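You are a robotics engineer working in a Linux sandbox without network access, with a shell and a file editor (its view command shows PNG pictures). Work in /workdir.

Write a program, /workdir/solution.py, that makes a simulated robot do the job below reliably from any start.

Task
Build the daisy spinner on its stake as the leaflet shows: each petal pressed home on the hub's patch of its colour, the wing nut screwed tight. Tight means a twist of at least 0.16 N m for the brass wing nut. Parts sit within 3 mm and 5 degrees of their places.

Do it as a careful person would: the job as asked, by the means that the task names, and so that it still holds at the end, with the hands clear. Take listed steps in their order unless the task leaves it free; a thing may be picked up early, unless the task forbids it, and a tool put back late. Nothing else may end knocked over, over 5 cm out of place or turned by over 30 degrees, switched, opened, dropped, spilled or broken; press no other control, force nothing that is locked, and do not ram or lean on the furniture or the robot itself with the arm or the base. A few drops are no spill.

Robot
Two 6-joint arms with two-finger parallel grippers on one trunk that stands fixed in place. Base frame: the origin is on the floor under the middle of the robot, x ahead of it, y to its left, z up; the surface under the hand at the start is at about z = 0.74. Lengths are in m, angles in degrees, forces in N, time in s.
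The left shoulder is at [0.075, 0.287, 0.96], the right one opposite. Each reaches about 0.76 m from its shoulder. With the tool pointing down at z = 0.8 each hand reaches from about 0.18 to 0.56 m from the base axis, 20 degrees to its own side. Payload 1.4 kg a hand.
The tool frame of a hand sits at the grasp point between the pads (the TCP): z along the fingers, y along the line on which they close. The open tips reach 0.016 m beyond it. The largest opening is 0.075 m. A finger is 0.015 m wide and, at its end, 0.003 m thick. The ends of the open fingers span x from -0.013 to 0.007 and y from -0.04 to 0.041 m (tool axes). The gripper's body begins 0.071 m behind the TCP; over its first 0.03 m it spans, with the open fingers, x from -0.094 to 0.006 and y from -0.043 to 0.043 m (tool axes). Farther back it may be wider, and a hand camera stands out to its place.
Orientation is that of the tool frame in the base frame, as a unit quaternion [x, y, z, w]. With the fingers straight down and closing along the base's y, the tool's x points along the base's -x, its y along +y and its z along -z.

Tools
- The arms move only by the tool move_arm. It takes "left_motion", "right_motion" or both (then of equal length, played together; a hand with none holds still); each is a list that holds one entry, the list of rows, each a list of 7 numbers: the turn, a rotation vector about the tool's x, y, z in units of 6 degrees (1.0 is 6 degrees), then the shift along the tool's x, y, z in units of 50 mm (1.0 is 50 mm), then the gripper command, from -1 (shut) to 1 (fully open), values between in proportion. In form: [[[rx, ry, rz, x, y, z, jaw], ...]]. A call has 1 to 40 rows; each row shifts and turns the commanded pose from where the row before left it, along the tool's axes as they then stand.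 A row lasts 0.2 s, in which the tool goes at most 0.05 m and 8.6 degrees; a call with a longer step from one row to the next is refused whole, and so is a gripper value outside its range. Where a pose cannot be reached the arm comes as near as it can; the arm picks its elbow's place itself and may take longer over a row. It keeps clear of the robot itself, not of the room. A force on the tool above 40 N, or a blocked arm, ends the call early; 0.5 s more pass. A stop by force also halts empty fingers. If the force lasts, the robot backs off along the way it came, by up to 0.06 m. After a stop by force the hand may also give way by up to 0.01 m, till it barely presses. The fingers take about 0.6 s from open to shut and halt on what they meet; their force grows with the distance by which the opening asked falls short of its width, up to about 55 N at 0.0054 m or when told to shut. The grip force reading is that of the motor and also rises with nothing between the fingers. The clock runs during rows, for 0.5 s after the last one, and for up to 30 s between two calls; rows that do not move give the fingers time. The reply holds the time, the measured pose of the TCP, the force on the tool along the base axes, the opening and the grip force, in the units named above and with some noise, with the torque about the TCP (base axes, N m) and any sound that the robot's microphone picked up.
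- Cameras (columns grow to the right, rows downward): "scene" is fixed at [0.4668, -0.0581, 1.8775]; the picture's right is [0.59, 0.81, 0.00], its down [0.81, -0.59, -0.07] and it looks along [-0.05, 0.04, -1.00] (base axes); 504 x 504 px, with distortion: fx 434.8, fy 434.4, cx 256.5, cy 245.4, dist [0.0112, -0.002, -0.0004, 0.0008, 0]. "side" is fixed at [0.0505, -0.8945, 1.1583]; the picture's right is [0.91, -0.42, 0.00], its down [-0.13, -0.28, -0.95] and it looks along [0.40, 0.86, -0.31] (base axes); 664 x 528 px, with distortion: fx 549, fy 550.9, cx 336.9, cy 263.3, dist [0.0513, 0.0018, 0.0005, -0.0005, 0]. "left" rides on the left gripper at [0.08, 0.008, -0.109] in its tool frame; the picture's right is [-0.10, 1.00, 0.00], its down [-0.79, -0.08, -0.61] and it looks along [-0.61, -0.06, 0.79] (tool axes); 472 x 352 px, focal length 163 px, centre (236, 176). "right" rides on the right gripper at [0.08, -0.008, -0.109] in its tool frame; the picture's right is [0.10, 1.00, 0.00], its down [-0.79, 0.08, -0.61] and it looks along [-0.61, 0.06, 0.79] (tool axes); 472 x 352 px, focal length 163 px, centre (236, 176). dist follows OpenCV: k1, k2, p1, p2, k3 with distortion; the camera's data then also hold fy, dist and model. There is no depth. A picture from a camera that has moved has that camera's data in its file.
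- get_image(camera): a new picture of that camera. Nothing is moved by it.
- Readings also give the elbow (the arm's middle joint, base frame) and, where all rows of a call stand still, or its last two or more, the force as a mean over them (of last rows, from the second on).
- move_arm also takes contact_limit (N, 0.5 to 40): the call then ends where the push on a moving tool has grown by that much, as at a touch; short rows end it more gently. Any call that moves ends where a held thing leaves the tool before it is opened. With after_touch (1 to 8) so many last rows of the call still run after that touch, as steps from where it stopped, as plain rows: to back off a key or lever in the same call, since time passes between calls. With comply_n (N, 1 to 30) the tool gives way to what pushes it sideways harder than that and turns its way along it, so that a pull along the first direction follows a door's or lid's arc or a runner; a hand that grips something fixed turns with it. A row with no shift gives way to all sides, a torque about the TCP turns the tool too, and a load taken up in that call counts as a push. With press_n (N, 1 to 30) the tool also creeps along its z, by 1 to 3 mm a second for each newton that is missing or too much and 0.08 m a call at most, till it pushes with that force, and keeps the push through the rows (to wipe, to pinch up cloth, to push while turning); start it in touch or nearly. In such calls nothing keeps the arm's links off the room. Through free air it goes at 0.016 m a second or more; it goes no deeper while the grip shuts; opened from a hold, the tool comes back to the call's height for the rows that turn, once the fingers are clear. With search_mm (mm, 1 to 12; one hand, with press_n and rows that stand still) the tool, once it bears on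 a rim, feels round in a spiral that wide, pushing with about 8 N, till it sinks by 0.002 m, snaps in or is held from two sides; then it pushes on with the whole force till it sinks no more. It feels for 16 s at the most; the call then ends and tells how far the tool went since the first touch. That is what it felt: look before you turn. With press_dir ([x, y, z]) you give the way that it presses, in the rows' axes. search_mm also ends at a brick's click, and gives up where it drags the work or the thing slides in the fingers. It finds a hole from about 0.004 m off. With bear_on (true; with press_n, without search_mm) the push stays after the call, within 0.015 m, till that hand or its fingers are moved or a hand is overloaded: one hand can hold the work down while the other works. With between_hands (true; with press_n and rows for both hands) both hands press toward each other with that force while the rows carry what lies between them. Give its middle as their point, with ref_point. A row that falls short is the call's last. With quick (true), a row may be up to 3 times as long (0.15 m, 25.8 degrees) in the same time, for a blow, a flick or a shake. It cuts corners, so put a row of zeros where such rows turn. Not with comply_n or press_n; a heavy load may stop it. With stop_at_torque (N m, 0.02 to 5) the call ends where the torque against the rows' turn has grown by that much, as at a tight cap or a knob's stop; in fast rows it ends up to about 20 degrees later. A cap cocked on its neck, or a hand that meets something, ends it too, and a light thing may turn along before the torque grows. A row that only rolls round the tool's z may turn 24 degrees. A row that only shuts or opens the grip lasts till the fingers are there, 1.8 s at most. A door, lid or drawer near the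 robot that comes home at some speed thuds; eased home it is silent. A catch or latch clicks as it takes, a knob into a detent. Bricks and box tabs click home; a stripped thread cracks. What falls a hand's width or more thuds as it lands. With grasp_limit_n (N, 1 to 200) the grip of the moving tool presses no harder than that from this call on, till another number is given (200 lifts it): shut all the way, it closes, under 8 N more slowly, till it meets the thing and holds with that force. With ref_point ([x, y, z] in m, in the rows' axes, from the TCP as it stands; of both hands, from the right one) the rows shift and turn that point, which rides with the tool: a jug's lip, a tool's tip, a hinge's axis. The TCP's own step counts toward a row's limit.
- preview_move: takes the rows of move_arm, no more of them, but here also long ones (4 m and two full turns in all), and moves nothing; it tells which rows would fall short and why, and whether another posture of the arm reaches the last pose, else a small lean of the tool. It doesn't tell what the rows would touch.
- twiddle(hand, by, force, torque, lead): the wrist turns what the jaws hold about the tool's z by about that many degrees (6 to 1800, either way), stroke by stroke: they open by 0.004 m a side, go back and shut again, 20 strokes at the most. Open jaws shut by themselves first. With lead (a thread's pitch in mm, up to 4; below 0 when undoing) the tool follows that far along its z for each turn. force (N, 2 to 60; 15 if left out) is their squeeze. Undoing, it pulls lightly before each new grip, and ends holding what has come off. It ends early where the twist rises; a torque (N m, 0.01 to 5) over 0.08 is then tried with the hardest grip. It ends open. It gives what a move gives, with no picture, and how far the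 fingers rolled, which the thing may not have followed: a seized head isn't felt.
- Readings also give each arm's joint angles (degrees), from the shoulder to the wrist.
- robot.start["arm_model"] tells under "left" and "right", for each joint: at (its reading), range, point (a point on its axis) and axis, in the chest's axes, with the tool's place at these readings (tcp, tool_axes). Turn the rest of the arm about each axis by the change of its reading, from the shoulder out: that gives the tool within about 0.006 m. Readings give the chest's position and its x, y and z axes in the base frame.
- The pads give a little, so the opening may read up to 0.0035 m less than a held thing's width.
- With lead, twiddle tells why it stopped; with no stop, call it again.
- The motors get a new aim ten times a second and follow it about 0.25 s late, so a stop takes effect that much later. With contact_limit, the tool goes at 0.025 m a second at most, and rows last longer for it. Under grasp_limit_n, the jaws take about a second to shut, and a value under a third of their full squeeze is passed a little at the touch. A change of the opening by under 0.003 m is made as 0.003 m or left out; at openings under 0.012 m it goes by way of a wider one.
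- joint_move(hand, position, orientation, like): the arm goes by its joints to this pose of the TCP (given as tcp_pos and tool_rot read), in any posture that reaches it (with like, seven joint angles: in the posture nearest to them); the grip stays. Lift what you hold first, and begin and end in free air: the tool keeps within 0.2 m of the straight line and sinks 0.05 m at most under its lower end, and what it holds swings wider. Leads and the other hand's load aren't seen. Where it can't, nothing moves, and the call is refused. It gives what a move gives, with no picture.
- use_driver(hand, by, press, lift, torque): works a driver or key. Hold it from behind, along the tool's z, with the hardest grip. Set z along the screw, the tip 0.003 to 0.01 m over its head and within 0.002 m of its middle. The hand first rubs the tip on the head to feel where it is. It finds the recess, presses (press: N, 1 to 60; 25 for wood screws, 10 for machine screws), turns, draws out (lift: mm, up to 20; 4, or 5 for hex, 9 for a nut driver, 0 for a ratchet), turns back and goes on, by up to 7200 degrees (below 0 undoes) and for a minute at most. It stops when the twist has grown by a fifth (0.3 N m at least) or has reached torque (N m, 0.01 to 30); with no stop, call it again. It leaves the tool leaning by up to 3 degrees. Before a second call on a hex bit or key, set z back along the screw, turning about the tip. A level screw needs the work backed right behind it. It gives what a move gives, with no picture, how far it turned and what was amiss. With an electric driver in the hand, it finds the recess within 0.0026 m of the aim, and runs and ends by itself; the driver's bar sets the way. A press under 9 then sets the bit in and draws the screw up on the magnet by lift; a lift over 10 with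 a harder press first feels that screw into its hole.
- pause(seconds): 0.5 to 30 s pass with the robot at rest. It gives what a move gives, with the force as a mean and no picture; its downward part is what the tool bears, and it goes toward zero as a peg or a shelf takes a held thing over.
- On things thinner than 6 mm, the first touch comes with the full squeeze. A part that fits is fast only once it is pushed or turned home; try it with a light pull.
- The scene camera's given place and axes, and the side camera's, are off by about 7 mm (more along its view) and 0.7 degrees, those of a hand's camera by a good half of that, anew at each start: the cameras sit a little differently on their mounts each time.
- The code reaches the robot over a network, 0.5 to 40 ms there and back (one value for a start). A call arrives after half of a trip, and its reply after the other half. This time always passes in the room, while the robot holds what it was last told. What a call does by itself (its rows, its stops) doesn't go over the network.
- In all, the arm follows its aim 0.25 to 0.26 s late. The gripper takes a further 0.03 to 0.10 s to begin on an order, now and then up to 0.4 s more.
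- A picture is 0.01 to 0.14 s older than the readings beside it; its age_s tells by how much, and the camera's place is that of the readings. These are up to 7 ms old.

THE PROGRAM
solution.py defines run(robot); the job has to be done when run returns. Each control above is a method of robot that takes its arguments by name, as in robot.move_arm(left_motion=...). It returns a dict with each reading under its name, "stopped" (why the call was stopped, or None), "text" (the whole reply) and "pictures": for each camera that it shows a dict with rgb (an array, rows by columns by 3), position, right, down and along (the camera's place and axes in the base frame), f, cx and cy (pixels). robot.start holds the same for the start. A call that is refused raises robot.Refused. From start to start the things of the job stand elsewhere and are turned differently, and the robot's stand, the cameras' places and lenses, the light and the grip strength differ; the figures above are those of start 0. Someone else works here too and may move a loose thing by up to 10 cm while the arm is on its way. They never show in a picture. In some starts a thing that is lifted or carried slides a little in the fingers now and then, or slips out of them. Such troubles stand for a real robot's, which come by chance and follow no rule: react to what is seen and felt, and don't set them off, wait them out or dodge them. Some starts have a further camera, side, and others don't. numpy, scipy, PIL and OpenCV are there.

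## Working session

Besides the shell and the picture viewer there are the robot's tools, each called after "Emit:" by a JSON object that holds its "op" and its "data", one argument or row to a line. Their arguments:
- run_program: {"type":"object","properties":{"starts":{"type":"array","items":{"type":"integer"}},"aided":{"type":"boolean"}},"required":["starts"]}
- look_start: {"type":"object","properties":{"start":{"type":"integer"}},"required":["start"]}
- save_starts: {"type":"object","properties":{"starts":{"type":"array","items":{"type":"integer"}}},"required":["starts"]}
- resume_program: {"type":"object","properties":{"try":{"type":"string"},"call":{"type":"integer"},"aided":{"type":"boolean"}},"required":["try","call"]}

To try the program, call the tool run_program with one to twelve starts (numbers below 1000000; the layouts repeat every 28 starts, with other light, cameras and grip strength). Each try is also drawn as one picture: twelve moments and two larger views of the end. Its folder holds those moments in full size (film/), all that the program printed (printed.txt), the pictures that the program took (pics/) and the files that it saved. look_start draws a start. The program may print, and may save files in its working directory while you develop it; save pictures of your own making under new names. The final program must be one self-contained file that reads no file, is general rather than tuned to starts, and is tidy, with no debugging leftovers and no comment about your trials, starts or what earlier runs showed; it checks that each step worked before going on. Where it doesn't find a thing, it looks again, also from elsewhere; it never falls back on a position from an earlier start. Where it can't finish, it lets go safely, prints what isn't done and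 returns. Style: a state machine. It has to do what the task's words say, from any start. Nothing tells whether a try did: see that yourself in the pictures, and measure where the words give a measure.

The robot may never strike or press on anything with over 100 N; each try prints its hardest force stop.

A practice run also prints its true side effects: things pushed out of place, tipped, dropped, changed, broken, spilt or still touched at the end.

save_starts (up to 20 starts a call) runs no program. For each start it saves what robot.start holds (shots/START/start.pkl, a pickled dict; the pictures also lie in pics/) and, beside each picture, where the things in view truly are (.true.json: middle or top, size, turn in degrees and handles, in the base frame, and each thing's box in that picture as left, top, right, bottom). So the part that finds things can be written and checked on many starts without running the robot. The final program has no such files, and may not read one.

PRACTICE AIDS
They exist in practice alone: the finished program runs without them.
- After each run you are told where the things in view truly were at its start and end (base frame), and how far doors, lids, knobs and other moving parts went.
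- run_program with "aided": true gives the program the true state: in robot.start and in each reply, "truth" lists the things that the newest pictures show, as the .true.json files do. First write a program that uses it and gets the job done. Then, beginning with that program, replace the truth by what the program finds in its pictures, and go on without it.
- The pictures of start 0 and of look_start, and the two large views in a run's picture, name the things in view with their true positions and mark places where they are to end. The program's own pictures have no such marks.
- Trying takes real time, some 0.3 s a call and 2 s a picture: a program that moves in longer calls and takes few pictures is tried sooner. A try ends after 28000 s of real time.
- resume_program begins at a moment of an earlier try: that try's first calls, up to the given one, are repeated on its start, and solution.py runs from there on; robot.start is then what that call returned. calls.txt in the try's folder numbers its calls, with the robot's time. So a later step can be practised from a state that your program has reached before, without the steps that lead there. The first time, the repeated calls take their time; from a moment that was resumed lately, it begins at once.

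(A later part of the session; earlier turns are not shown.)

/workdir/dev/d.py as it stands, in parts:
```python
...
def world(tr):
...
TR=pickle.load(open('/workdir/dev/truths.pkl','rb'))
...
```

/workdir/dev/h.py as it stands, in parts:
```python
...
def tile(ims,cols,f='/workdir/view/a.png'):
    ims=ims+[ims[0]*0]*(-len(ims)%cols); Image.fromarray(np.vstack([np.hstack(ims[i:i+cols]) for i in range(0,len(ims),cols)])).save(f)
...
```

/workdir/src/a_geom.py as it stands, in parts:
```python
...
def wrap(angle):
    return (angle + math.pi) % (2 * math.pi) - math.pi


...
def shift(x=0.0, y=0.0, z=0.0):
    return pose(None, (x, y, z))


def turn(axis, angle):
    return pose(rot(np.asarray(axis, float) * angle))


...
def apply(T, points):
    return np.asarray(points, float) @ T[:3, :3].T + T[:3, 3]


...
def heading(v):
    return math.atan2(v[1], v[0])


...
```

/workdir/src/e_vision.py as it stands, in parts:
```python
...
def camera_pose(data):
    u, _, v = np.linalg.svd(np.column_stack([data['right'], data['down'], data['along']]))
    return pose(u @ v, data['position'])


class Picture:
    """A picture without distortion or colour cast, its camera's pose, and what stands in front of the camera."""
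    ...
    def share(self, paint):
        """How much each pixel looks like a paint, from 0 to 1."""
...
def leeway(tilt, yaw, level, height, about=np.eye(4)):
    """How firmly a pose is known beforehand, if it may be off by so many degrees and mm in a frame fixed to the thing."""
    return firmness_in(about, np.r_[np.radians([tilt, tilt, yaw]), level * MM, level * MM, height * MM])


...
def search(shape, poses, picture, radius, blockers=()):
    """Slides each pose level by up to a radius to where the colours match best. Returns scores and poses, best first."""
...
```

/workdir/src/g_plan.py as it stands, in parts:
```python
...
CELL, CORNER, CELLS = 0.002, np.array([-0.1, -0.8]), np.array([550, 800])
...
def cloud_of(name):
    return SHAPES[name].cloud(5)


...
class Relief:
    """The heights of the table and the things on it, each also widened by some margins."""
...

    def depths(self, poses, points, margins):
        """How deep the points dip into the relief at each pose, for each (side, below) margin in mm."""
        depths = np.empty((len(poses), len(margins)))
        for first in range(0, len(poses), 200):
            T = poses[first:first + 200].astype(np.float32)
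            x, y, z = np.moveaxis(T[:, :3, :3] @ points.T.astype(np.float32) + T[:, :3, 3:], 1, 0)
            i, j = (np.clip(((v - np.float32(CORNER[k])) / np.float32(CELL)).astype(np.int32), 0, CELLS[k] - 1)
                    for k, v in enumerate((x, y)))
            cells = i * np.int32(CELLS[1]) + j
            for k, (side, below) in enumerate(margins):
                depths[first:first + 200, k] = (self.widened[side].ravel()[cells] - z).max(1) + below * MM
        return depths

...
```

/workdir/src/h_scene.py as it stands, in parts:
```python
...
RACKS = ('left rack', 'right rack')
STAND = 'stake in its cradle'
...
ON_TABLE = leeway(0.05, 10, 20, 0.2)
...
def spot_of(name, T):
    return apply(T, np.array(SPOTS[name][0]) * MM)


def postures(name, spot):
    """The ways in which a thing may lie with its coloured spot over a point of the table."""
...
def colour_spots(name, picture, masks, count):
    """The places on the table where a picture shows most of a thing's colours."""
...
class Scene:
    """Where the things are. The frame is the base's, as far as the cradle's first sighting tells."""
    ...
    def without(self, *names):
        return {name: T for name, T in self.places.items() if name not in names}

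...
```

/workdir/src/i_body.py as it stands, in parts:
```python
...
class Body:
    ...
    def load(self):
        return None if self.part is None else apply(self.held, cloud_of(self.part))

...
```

```bash
cd /workdir
cat >> src/h_scene.py <<'EOF'

    def masks(self, name):
        """The things that could hide a thing or pass for it, short of those that it may lie on."""
        kinds = {'robot', 'leaflet', 'stake', 'hub'}
        if name in ('centre', 'nut'):
            kinds |= {*PATCHES, *RACKS, 'centre'} | ({'cradle'} if name == 'nut' else set())
        return [(SHAPES[other], T) for other, T in self.without(name).items() if other in kinds]

    def settle(self, name, T):
        """A pose raised till the thing no longer dips into the table or a rack."""
        relief = Relief({other: self.places[other] for other in RACKS if other in self.places and name not in RACKS})
        dips = relief.dips(apply(T, cloud_of(name)))
        return shift(z=max(0.0, np.quantile(dips, 0.93), TABLE - apply(T, SHAPES[name].hull)[:, 2].min())) @ T

    def guesses(self, name, picture, spots, radius):
        """Poses that match a picture near some spots, with their scores, best first."""
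        found = []
        for spot in spots:
            found += search(SHAPES[name], postures(name, spot), picture, radius, self.masks(name))
        return sorted(found, key=lambda option: -option[0])
EOF
python3 - <<'EOF'
s=open('/workdir/src/g_plan.py').read()
s=s.replace('''    def depths(self, poses''','''    def dips(self, points):
        """How deep each point lies under the relief."""
        i, j = np.clip(((points[:, :2] - CORNER) / CELL).astype(int), 0, CELLS - 1).T
        return self.widened[0][i, j] - points[:, 2]

    def depths(self, poses''')
open('/workdir/src/g_plan.py','w').write(s)
EOF
cat > dev/t_see.py <<'EOF'
exec(open('/workdir/dev/d.py').read())
def datas(sel=None):
    for f in sorted(glob.glob('/workdir/runs/032_start0/data.pkl')+glob.glob('/workdir/runs/033*/data.pkl')):
        k=int(f.split('start')[1].split('/')[0])
        if sel and k not in sel: continue
        D=pickle.load(open(f,'rb')); tr=dict(TR[k%28]); tr.update({n:t for n,t in D['truth'].items() if n not in tr}); yield k,D,world(tr)
def err(n,T,P):
    d=apply(T,SHAPES[n].middle)-apply(P,SHAPES[n].middle); ax=2 if n=='nut' else 0
    y=0 if n=='centre' else wrap(heading(T[:3,ax])-heading(P[:3,ax]))/DEG
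    return d*1000,y
if __name__=='__main__':
  for k,D,W in datas():
    p=Picture(D['scene'],camera_pose(D['scene'])); sc=Scene(); out=[]; t0=time.time(); W[STAND]=W['stake']
    for n in [STAND,'leaflet',*RACKS,'hub',*PATCHES,'centre','nut']:
        if n=='leaflet':
            T=sc.places['stake']@shift(0.17)
            for r in (0.2,0.05): s,T=search(SHAPES[n],[T@turn(Z,y*DEG) for y in range(-9,10,3)],p,r,sc.masks(n))[0]
            T=fit(SHAPES[n],T,[p],leeway(0.05,5,30,0.2),COARSE)[0]; s2=0
        else:
            spots=colour_spots(n,p,sc.masks(n),4)
            if n in RACKS: spots=[s for s in spots if (apply(inv(sc.places['stake']),s)[1]>0)==(n=='left rack')]
            g=sc.guesses(n,p,spots,0.05 if n==STAND else 0.025)
            if not g: out.append(n+' NONE'); continue
            s,T=g[0]; s2=max([a for a,U in g if np.linalg.norm(spot_of(n,U)-spot_of(n,T))>0.04],default=-1)
        if n==STAND:
            T=fit(SHAPES[n],T,[p],ON_TABLE,(5,3)+FINE)[0]; sc.places['stake']=sc.places['cradle']=T; off=W['stake']@inv(T)
        else: sc.places[n]=T
        if n in W: d,y=err(n,T if n==STAND else off@T,W[n]); y=wrap(2*y*DEG)/2/DEG if n in RACKS else y; out.append('%s %.2f/%.2f %.0f,%.0f'%(n[:3],s,s2,np.hypot(*d[:2]),y))
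        else: out.append('%s %.2f'%(n[:3],s))
    print(k,'%.1fs'%(time.time()-t0),' | '.join(out))
EOF
python3 dev/t_see.py
```

```text
0 2.2s sta 0.25/-0.02 9,-0 | lea 0.81/0.00 1,-0 | lef 0.36/-1.00 35,5 | rig 0.87/-0.28 3,-3 | hub 0.03/-1.00 3,6 | red 0.76/-0.31 2,5 | ora 0.84/-1.00 5,-1 | yel 0.67/-0.24 4,-5 | gre 0.79/-1.00 2,-5 | blu 0.80/-1.00 3,-5 | pur 0.63/-1.00 6,-1 | cen 0.79/0.25 2,0 | nut 0.64/0.54 336,-72
30 2.8s sta 0.42/-0.07 9,-1 | lea 0.82/0.00 5,-0 | lef 0.74/-1.00 1,1 | rig 0.92/0.14 4,3 | hub NONE | red 0.90/-0.07 2,-1 | ora 0.75/0.04 3,-1 | yel 0.85/0.08 2,-2 | gre 0.02/-1.00 74,92 | blu 0.80/-1.00 2,5 | pur 0.82/-1.00 7,-0 | cen 0.83/0.80 2,0 | nut 0.71/0.36 462,-15
32 3.4s sta 0.25/-0.02 25,-0 | lea 0.75/0.00 2,-1 | lef 0.89/-0.09 3,1 | rig 0.77/-1.00 5,3 | hub NONE | red 0.53/-0.26 10,-3 | ora 0.01/-0.10 8,175 | yel 0.59/-0.32 11,-1 | gre 0.81/-0.27 1,0 | blu 0.85/-0.41 9,-4 | pur 0.84/-0.32 4,-3 | cen 0.82/0.06 3,0 | nut 0.41/0.28 88,162
33 2.2s sta 0.29/-0.13 11,-0 | lea 0.79/0.00 1,0 | lef 0.21/-1.00 9,6 | rig 0.86/-0.31 1,2 | hub 0.02/-1.00 3,5 | red 0.78/-0.31 2,4 | ora 0.79/-1.00 3,3 | yel 0.73/-0.24 5,10 | gre 0.69/-1.00 8,3 | blu 0.82/-1.00 3,2 | pur 0.65/-1.00 8,3 | cen 0.55/-0.13 2,0 | nut 0.58/0.54 4,-3
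35 2.6s sta 0.34/0.07 5,-0 | lea 0.59/0.00 1,0 | lef 0.28/-0.25 4,1 | rig 0.87/-1.00 2,0 | hub 0.13/-1.00 1,-6 | red 0.88/-0.24 7,-2 | ora 0.76/-1.00 8,-2 | yel 0.67/-0.27 2,-3 | gre 0.72/-1.00 12,-2 | blu 0.81/-1.00 5,3 | pur 0.64/-1.00 15,-2 | cen 0.79/-0.06 1,0 | nut 0.73/0.05 2,-10
36 2.7s sta 0.40/0.15 6,0 | lea 0.62/0.00 2,-0 | lef 0.46/0.43 19,5 | rig 0.68/-1.00 3,2 | hub NONE | red 0.41/-0.33 4,-176 | ora 0.28/-0.04 3,-0 | yel 0.16/-1.00 15,-165 | gre 0.80/-0.08 3,4 | blu 0.86/-1.00 4,-9 | pur 0.79/-1.00 5,-4 | cen 0.84/0.34 1,0 | nut 0.32/0.24 7,26
37 3.4s sta 0.41/0.19 7,0 | lea 0.74/0.00 1,0 | lef 0.68/-1.00 1,2 | rig 0.92/-0.26 2,1 | hub 0.31/-1.00 3,2 | red 0.88/-1.00 1,2 | ora 0.71/-0.26 5,-0 | yel 0.84/-0.31 2,3 | gre 0.73/-1.00 14,5 | blu 0.82/-1.00 1,4 | pur 0.88/-1.00 12,-4 | cen 0.84/-0.02 0,0 | nut 0.68/0.20 2,-0
38 2.8s sta 0.37/0.05 8,-0 | lea 0.55/0.00 2,-0 | lef 0.92/-1.00 3,-2 | rig 0.69/-0.26 6,-3 | hub NONE | red 0.85/-0.42 2,0 | ora 0.62/-1.00 2,-5 | yel 0.11/-0.31 12,171 | gre 0.77/-1.00 4,-6 | blu 0.66/-0.02 3,-24 | pur 0.83/-0.41 3,-5 | cen 0.86/0.05 2,0 | nut 0.66/0.12 1,0
39 2.8s sta -0.11/-0.12 438,-88 | lea 0.31/0.00 204,23 | left rack NONE | rig 0.11/-0.04 339,88 | hub NONE | red 0.83/-0.03 173,83 | ora 0.92/-1.00 570,87 | yel -0.25/-0.26 188,-165 | gre -0.05/-1.00 282,-179 | blue NONE | purple NONE | cen 0.42/0.11 145,0 | nut 0.74/0.61 276,151
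46 2.9s sta 0.27/-0.02 20,-1 | lea 0.79/0.00 1,0 | lef 0.86/-1.00 1,2 | rig 0.84/0.18 3,1 | hub NONE | red 0.78/-0.16 2,-5 | ora 0.27/-1.00 23,158 | yel 0.41/-0.29 44,-168 | gre 0.85/-0.28 1,-1 | blu 0.85/-0.38 4,-5 | pur 0.86/-0.34 1,1 | cen 0.79/0.78 657,0 | nut 0.71/0.69 144,-131
47 3.3s sta 0.35/-0.06 10,0 | lea 0.72/0.00 3,0 | lef 0.53/0.51 20,-2 | rig 0.53/0.23 17,-1 | hub 0.22/-1.00 0,-2 | red 0.90/-0.30 3,-4 | ora 0.72/-0.37 2,-6 | yel 0.79/-0.36 2,2 | gre 0.87/-1.00 1,-3 | blu 0.82/-1.00 3,5 | pur 0.72/-1.00 18,1 | cen 0.71/0.26 1,0 | nut 0.54/0.13 2,-158
51 2.5s sta 0.36/0.13 11,0 | lea 0.82/0.00 2,-0 | lef 0.76/-1.00 3,1 | rig 0.86/0.02 1,2 | hub -0.01/-1.00 2,6 | red 0.74/-0.14 4,-5 | ora 0.66/-1.00 4,-5 | yel 0.25/-0.13 5,-177 | gre 0.88/-1.00 4,-1 | blu 0.84/-1.00 2,-4 | pur 0.90/-1.00 0,-1 | cen 0.78/0.32 678,0 | nut 0.78/0.09 3,11
52 2.5s sta 0.15/0.09 24,0 | lea 0.79/0.00 21,-2 | lef 0.59/-1.00 26,-3 | rig 0.79/-1.00 30,-0 | hub NONE | red 0.59/0.36 21,-2 | ora 0.63/-1.00 27,-6 | yel 0.84/0.06 27,-0 | gre 0.79/-0.03 28,-0 | blue NONE | pur 0.89/-1.00 25,-0 | cen -0.02/-0.02 289,0 | nut 0.81/0.66 27,-1
```

```bash
cd /workdir && cat > dev/t3.py <<'EOF'
__name__='x'
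exec(open('/workdir/dev/t_see.py').read())
PC=dict(red=(255,0,0),orange=(255,128,0),yellow=(255,255,0),green=(0,200,0),blue=(0,0,255),purple=(200,0,255),brown=(100,50,20),wood=(180,100,60),pine=(230,200,150))
def paints(p):
    S=np.stack([p.share(k) for k in PC],2); return (np.array(list(PC.values()))[S.argmax(2)]*S.max(2)[...,None]).astype(np.uint8)
a=[];b=[]
for k,D,W in datas(eval(sys.argv[1])):
    p=Picture(D['scene'],camera_pose(D['scene'])); print(k,p.table_colour)
    a.append(np.clip(p.rgb,0,255).astype(np.uint8)); b.append(paints(p))
tile(a[:4]+b[:4]+a[4:]+b[4:],4)
EOF
python3 dev/t3.py 30,32,36,38,39,46,51,52
```

```text
30 [130.  142.  143.5]
32 [156. 161. 160.]
36 [173. 184. 188.]
38 [136. 141. 142.]
39 [144.5 156.  158. ]
46 [183. 206. 218.]
51 [169. 174. 169.]
52 [151. 155. 153.]
```

View /workdir/view/a.png

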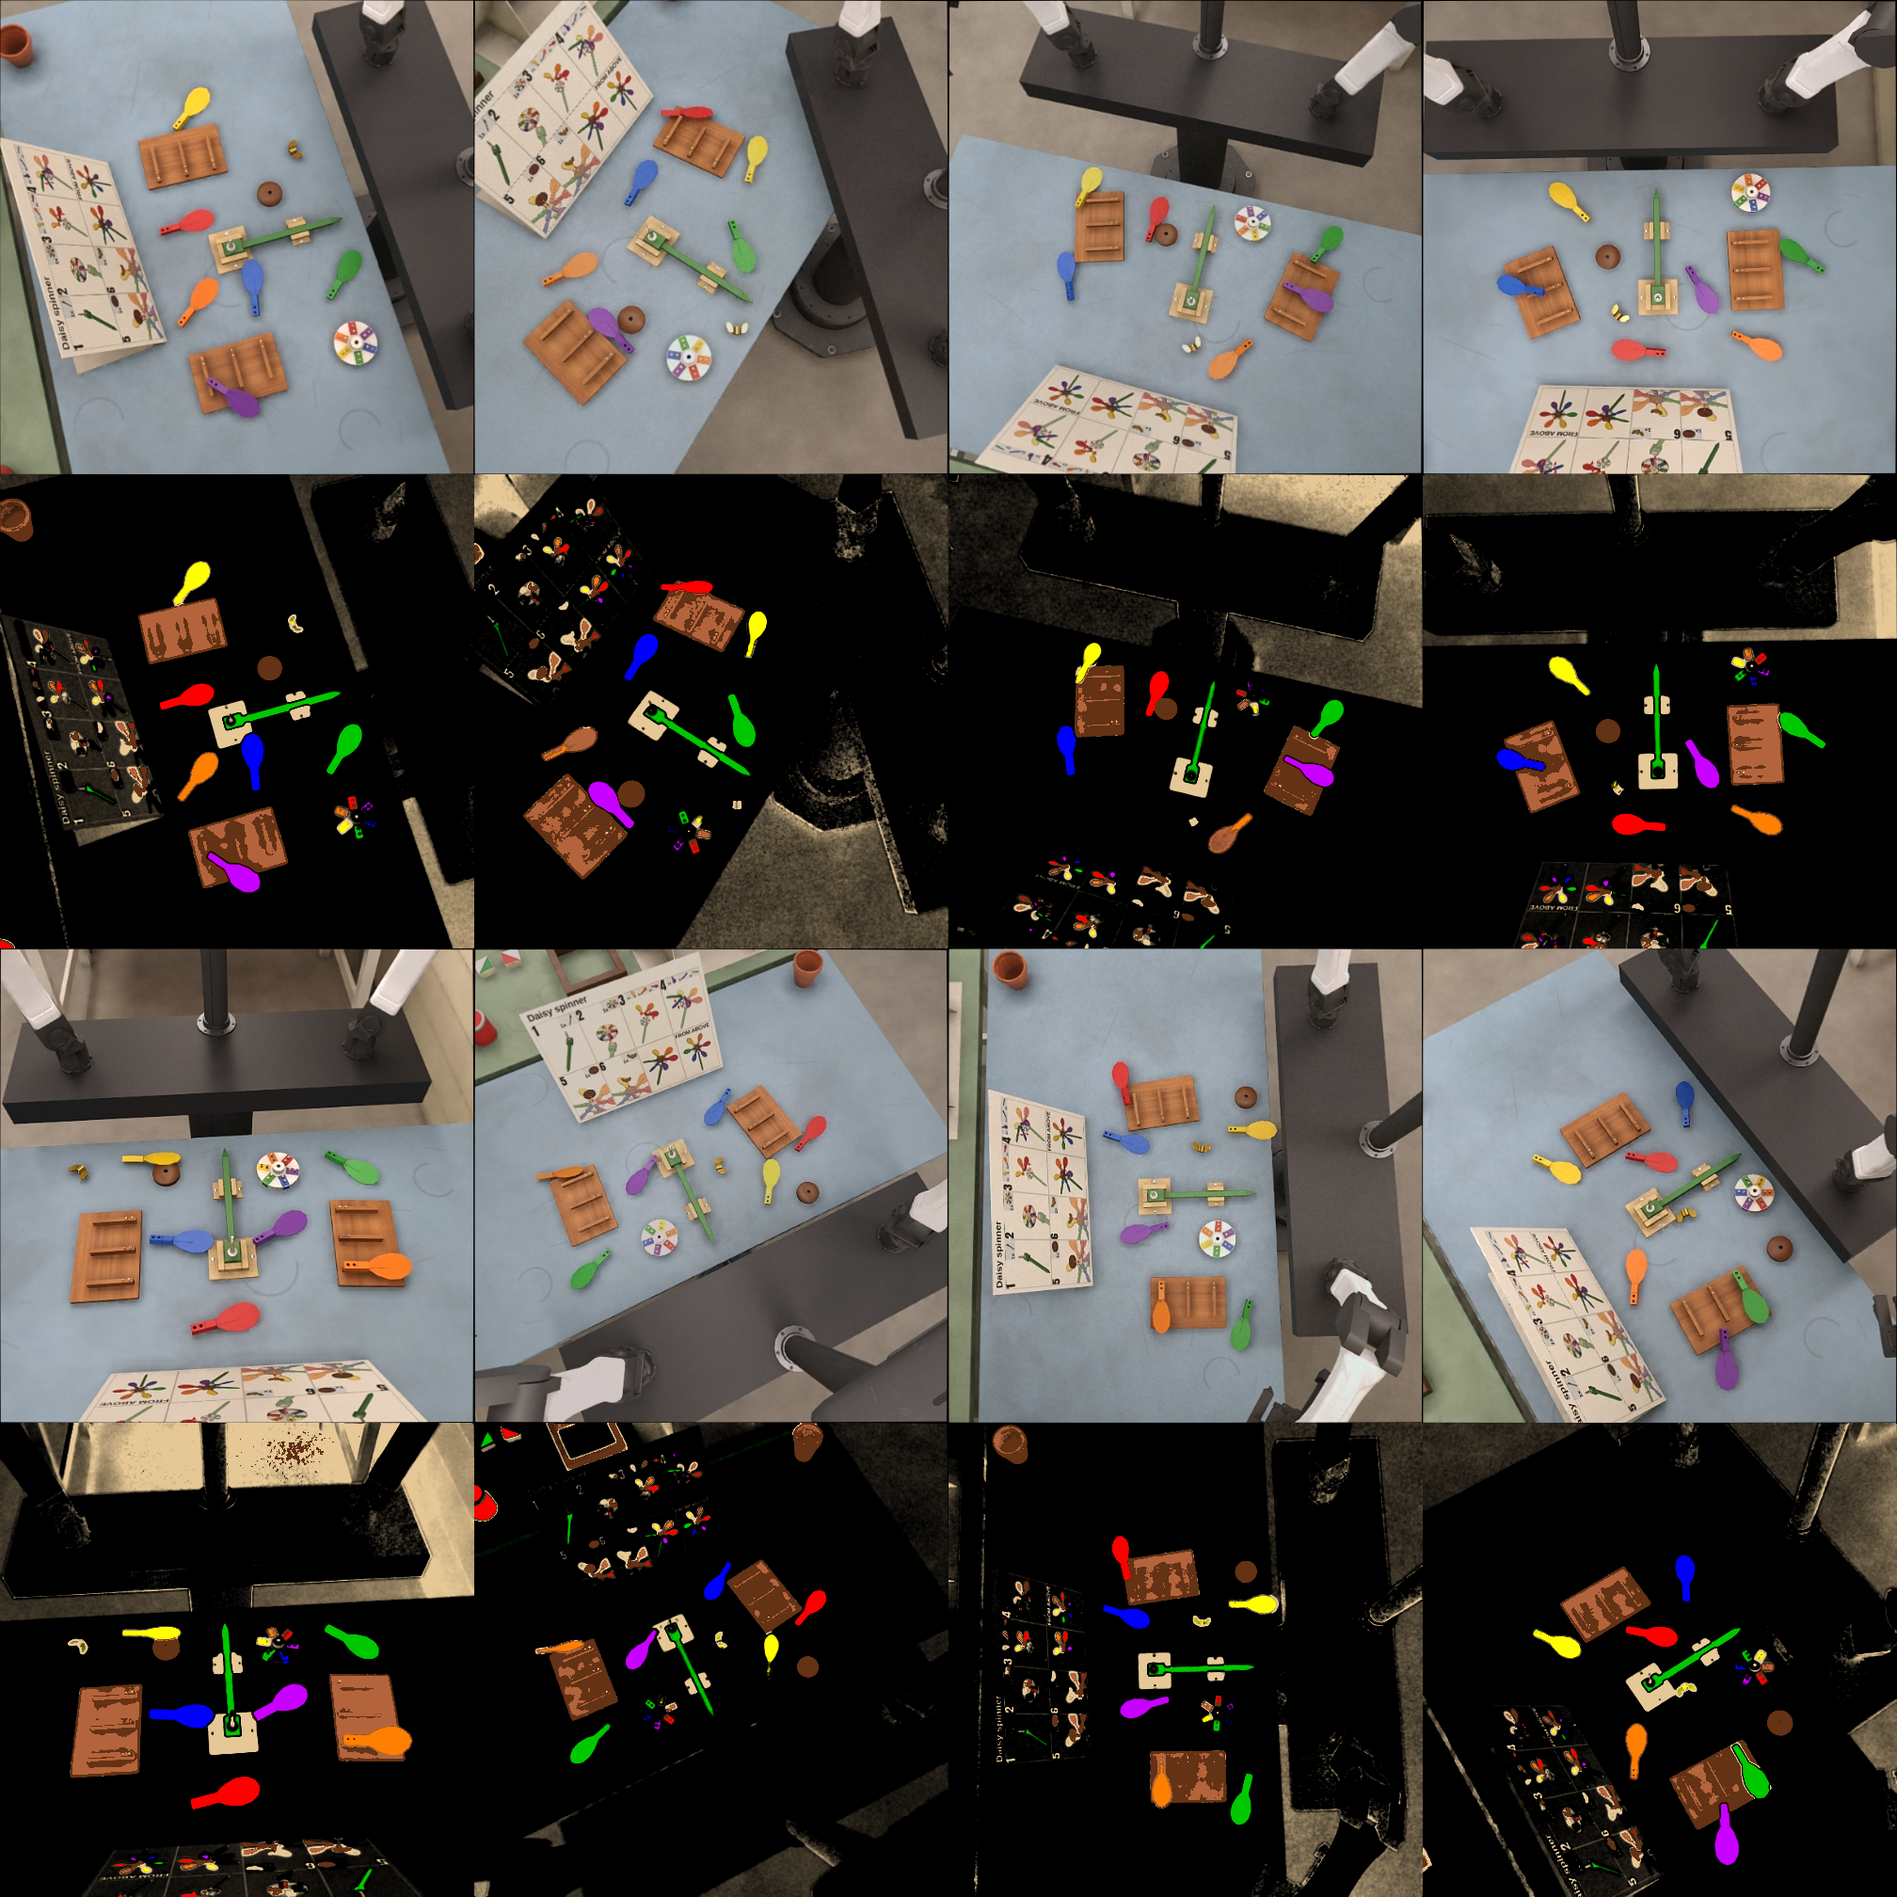

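```bash
cd /workdir; wc -l src/* dev/*
```

```text
    96 src/a_geom.py
    66 src/b_kin.py
   119 src/c_shape.py
   122 src/d_things.py
   245 src/e_vision.py
   183 src/f_arm.py
   330 src/g_plan.py
    78 src/h_scene.py
   130 src/i_body.py
   125 dev/ba.py
    30 dev/c1.py
    26 dev/c2.py
    30 dev/calerr.py
     5 dev/calerr2.py
    45 dev/calerr3.py
    38 dev/calfinger.py
    25 dev/calhub.py
    41 dev/calnut.py
    41 dev/calpetal.py
   166 dev/ck_centre.pkl
   160 dev/ck_hub.pkl
   179 dev/ck_nut10.pkl
   181 dev/ck_nut11.pkl
   181 dev/ck_nutheld.pkl
   182 dev/ck_nutnear.pkl
   180 dev/ck_nuton.pkl
   179 dev/ck_nutover.pkl
   180 dev/ck_nutstop.pkl
   160 dev/ck_over_orange.pkl
   159 dev/ck_p1.pkl
    25 dev/colstat.py
     9 dev/crops.py
    27 dev/d.py
    71 dev/err.pkl
     0 dev/finger.pkl
   104 dev/fit0.py
    20 dev/fric.py
    32 dev/h.py
    29 dev/kin0.py
    42 dev/lib.py
    11 dev/mont.py
     1 dev/par.pkl
    35 dev/petal.pkl
   144 dev/ph.py
    18 dev/ph2.py
    70 dev/probe.py
    38 dev/shapes.py
     8 dev/showlog.py
    32 dev/stake.pkl
    17 dev/stiff.py
    11 dev/stiff2.py
    17 dev/t1.py
     9 dev/t2.py
    10 dev/t3.py
    10 dev/t_mount.py
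    34 dev/t_plan.py
    17 dev/t_plan2.py
    30 dev/t_see.py
    33 dev/test_hub.py
     1 dev/th1.pkl
   608 dev/truths.pkl
     7 dev/vk.py
  5202 total
```

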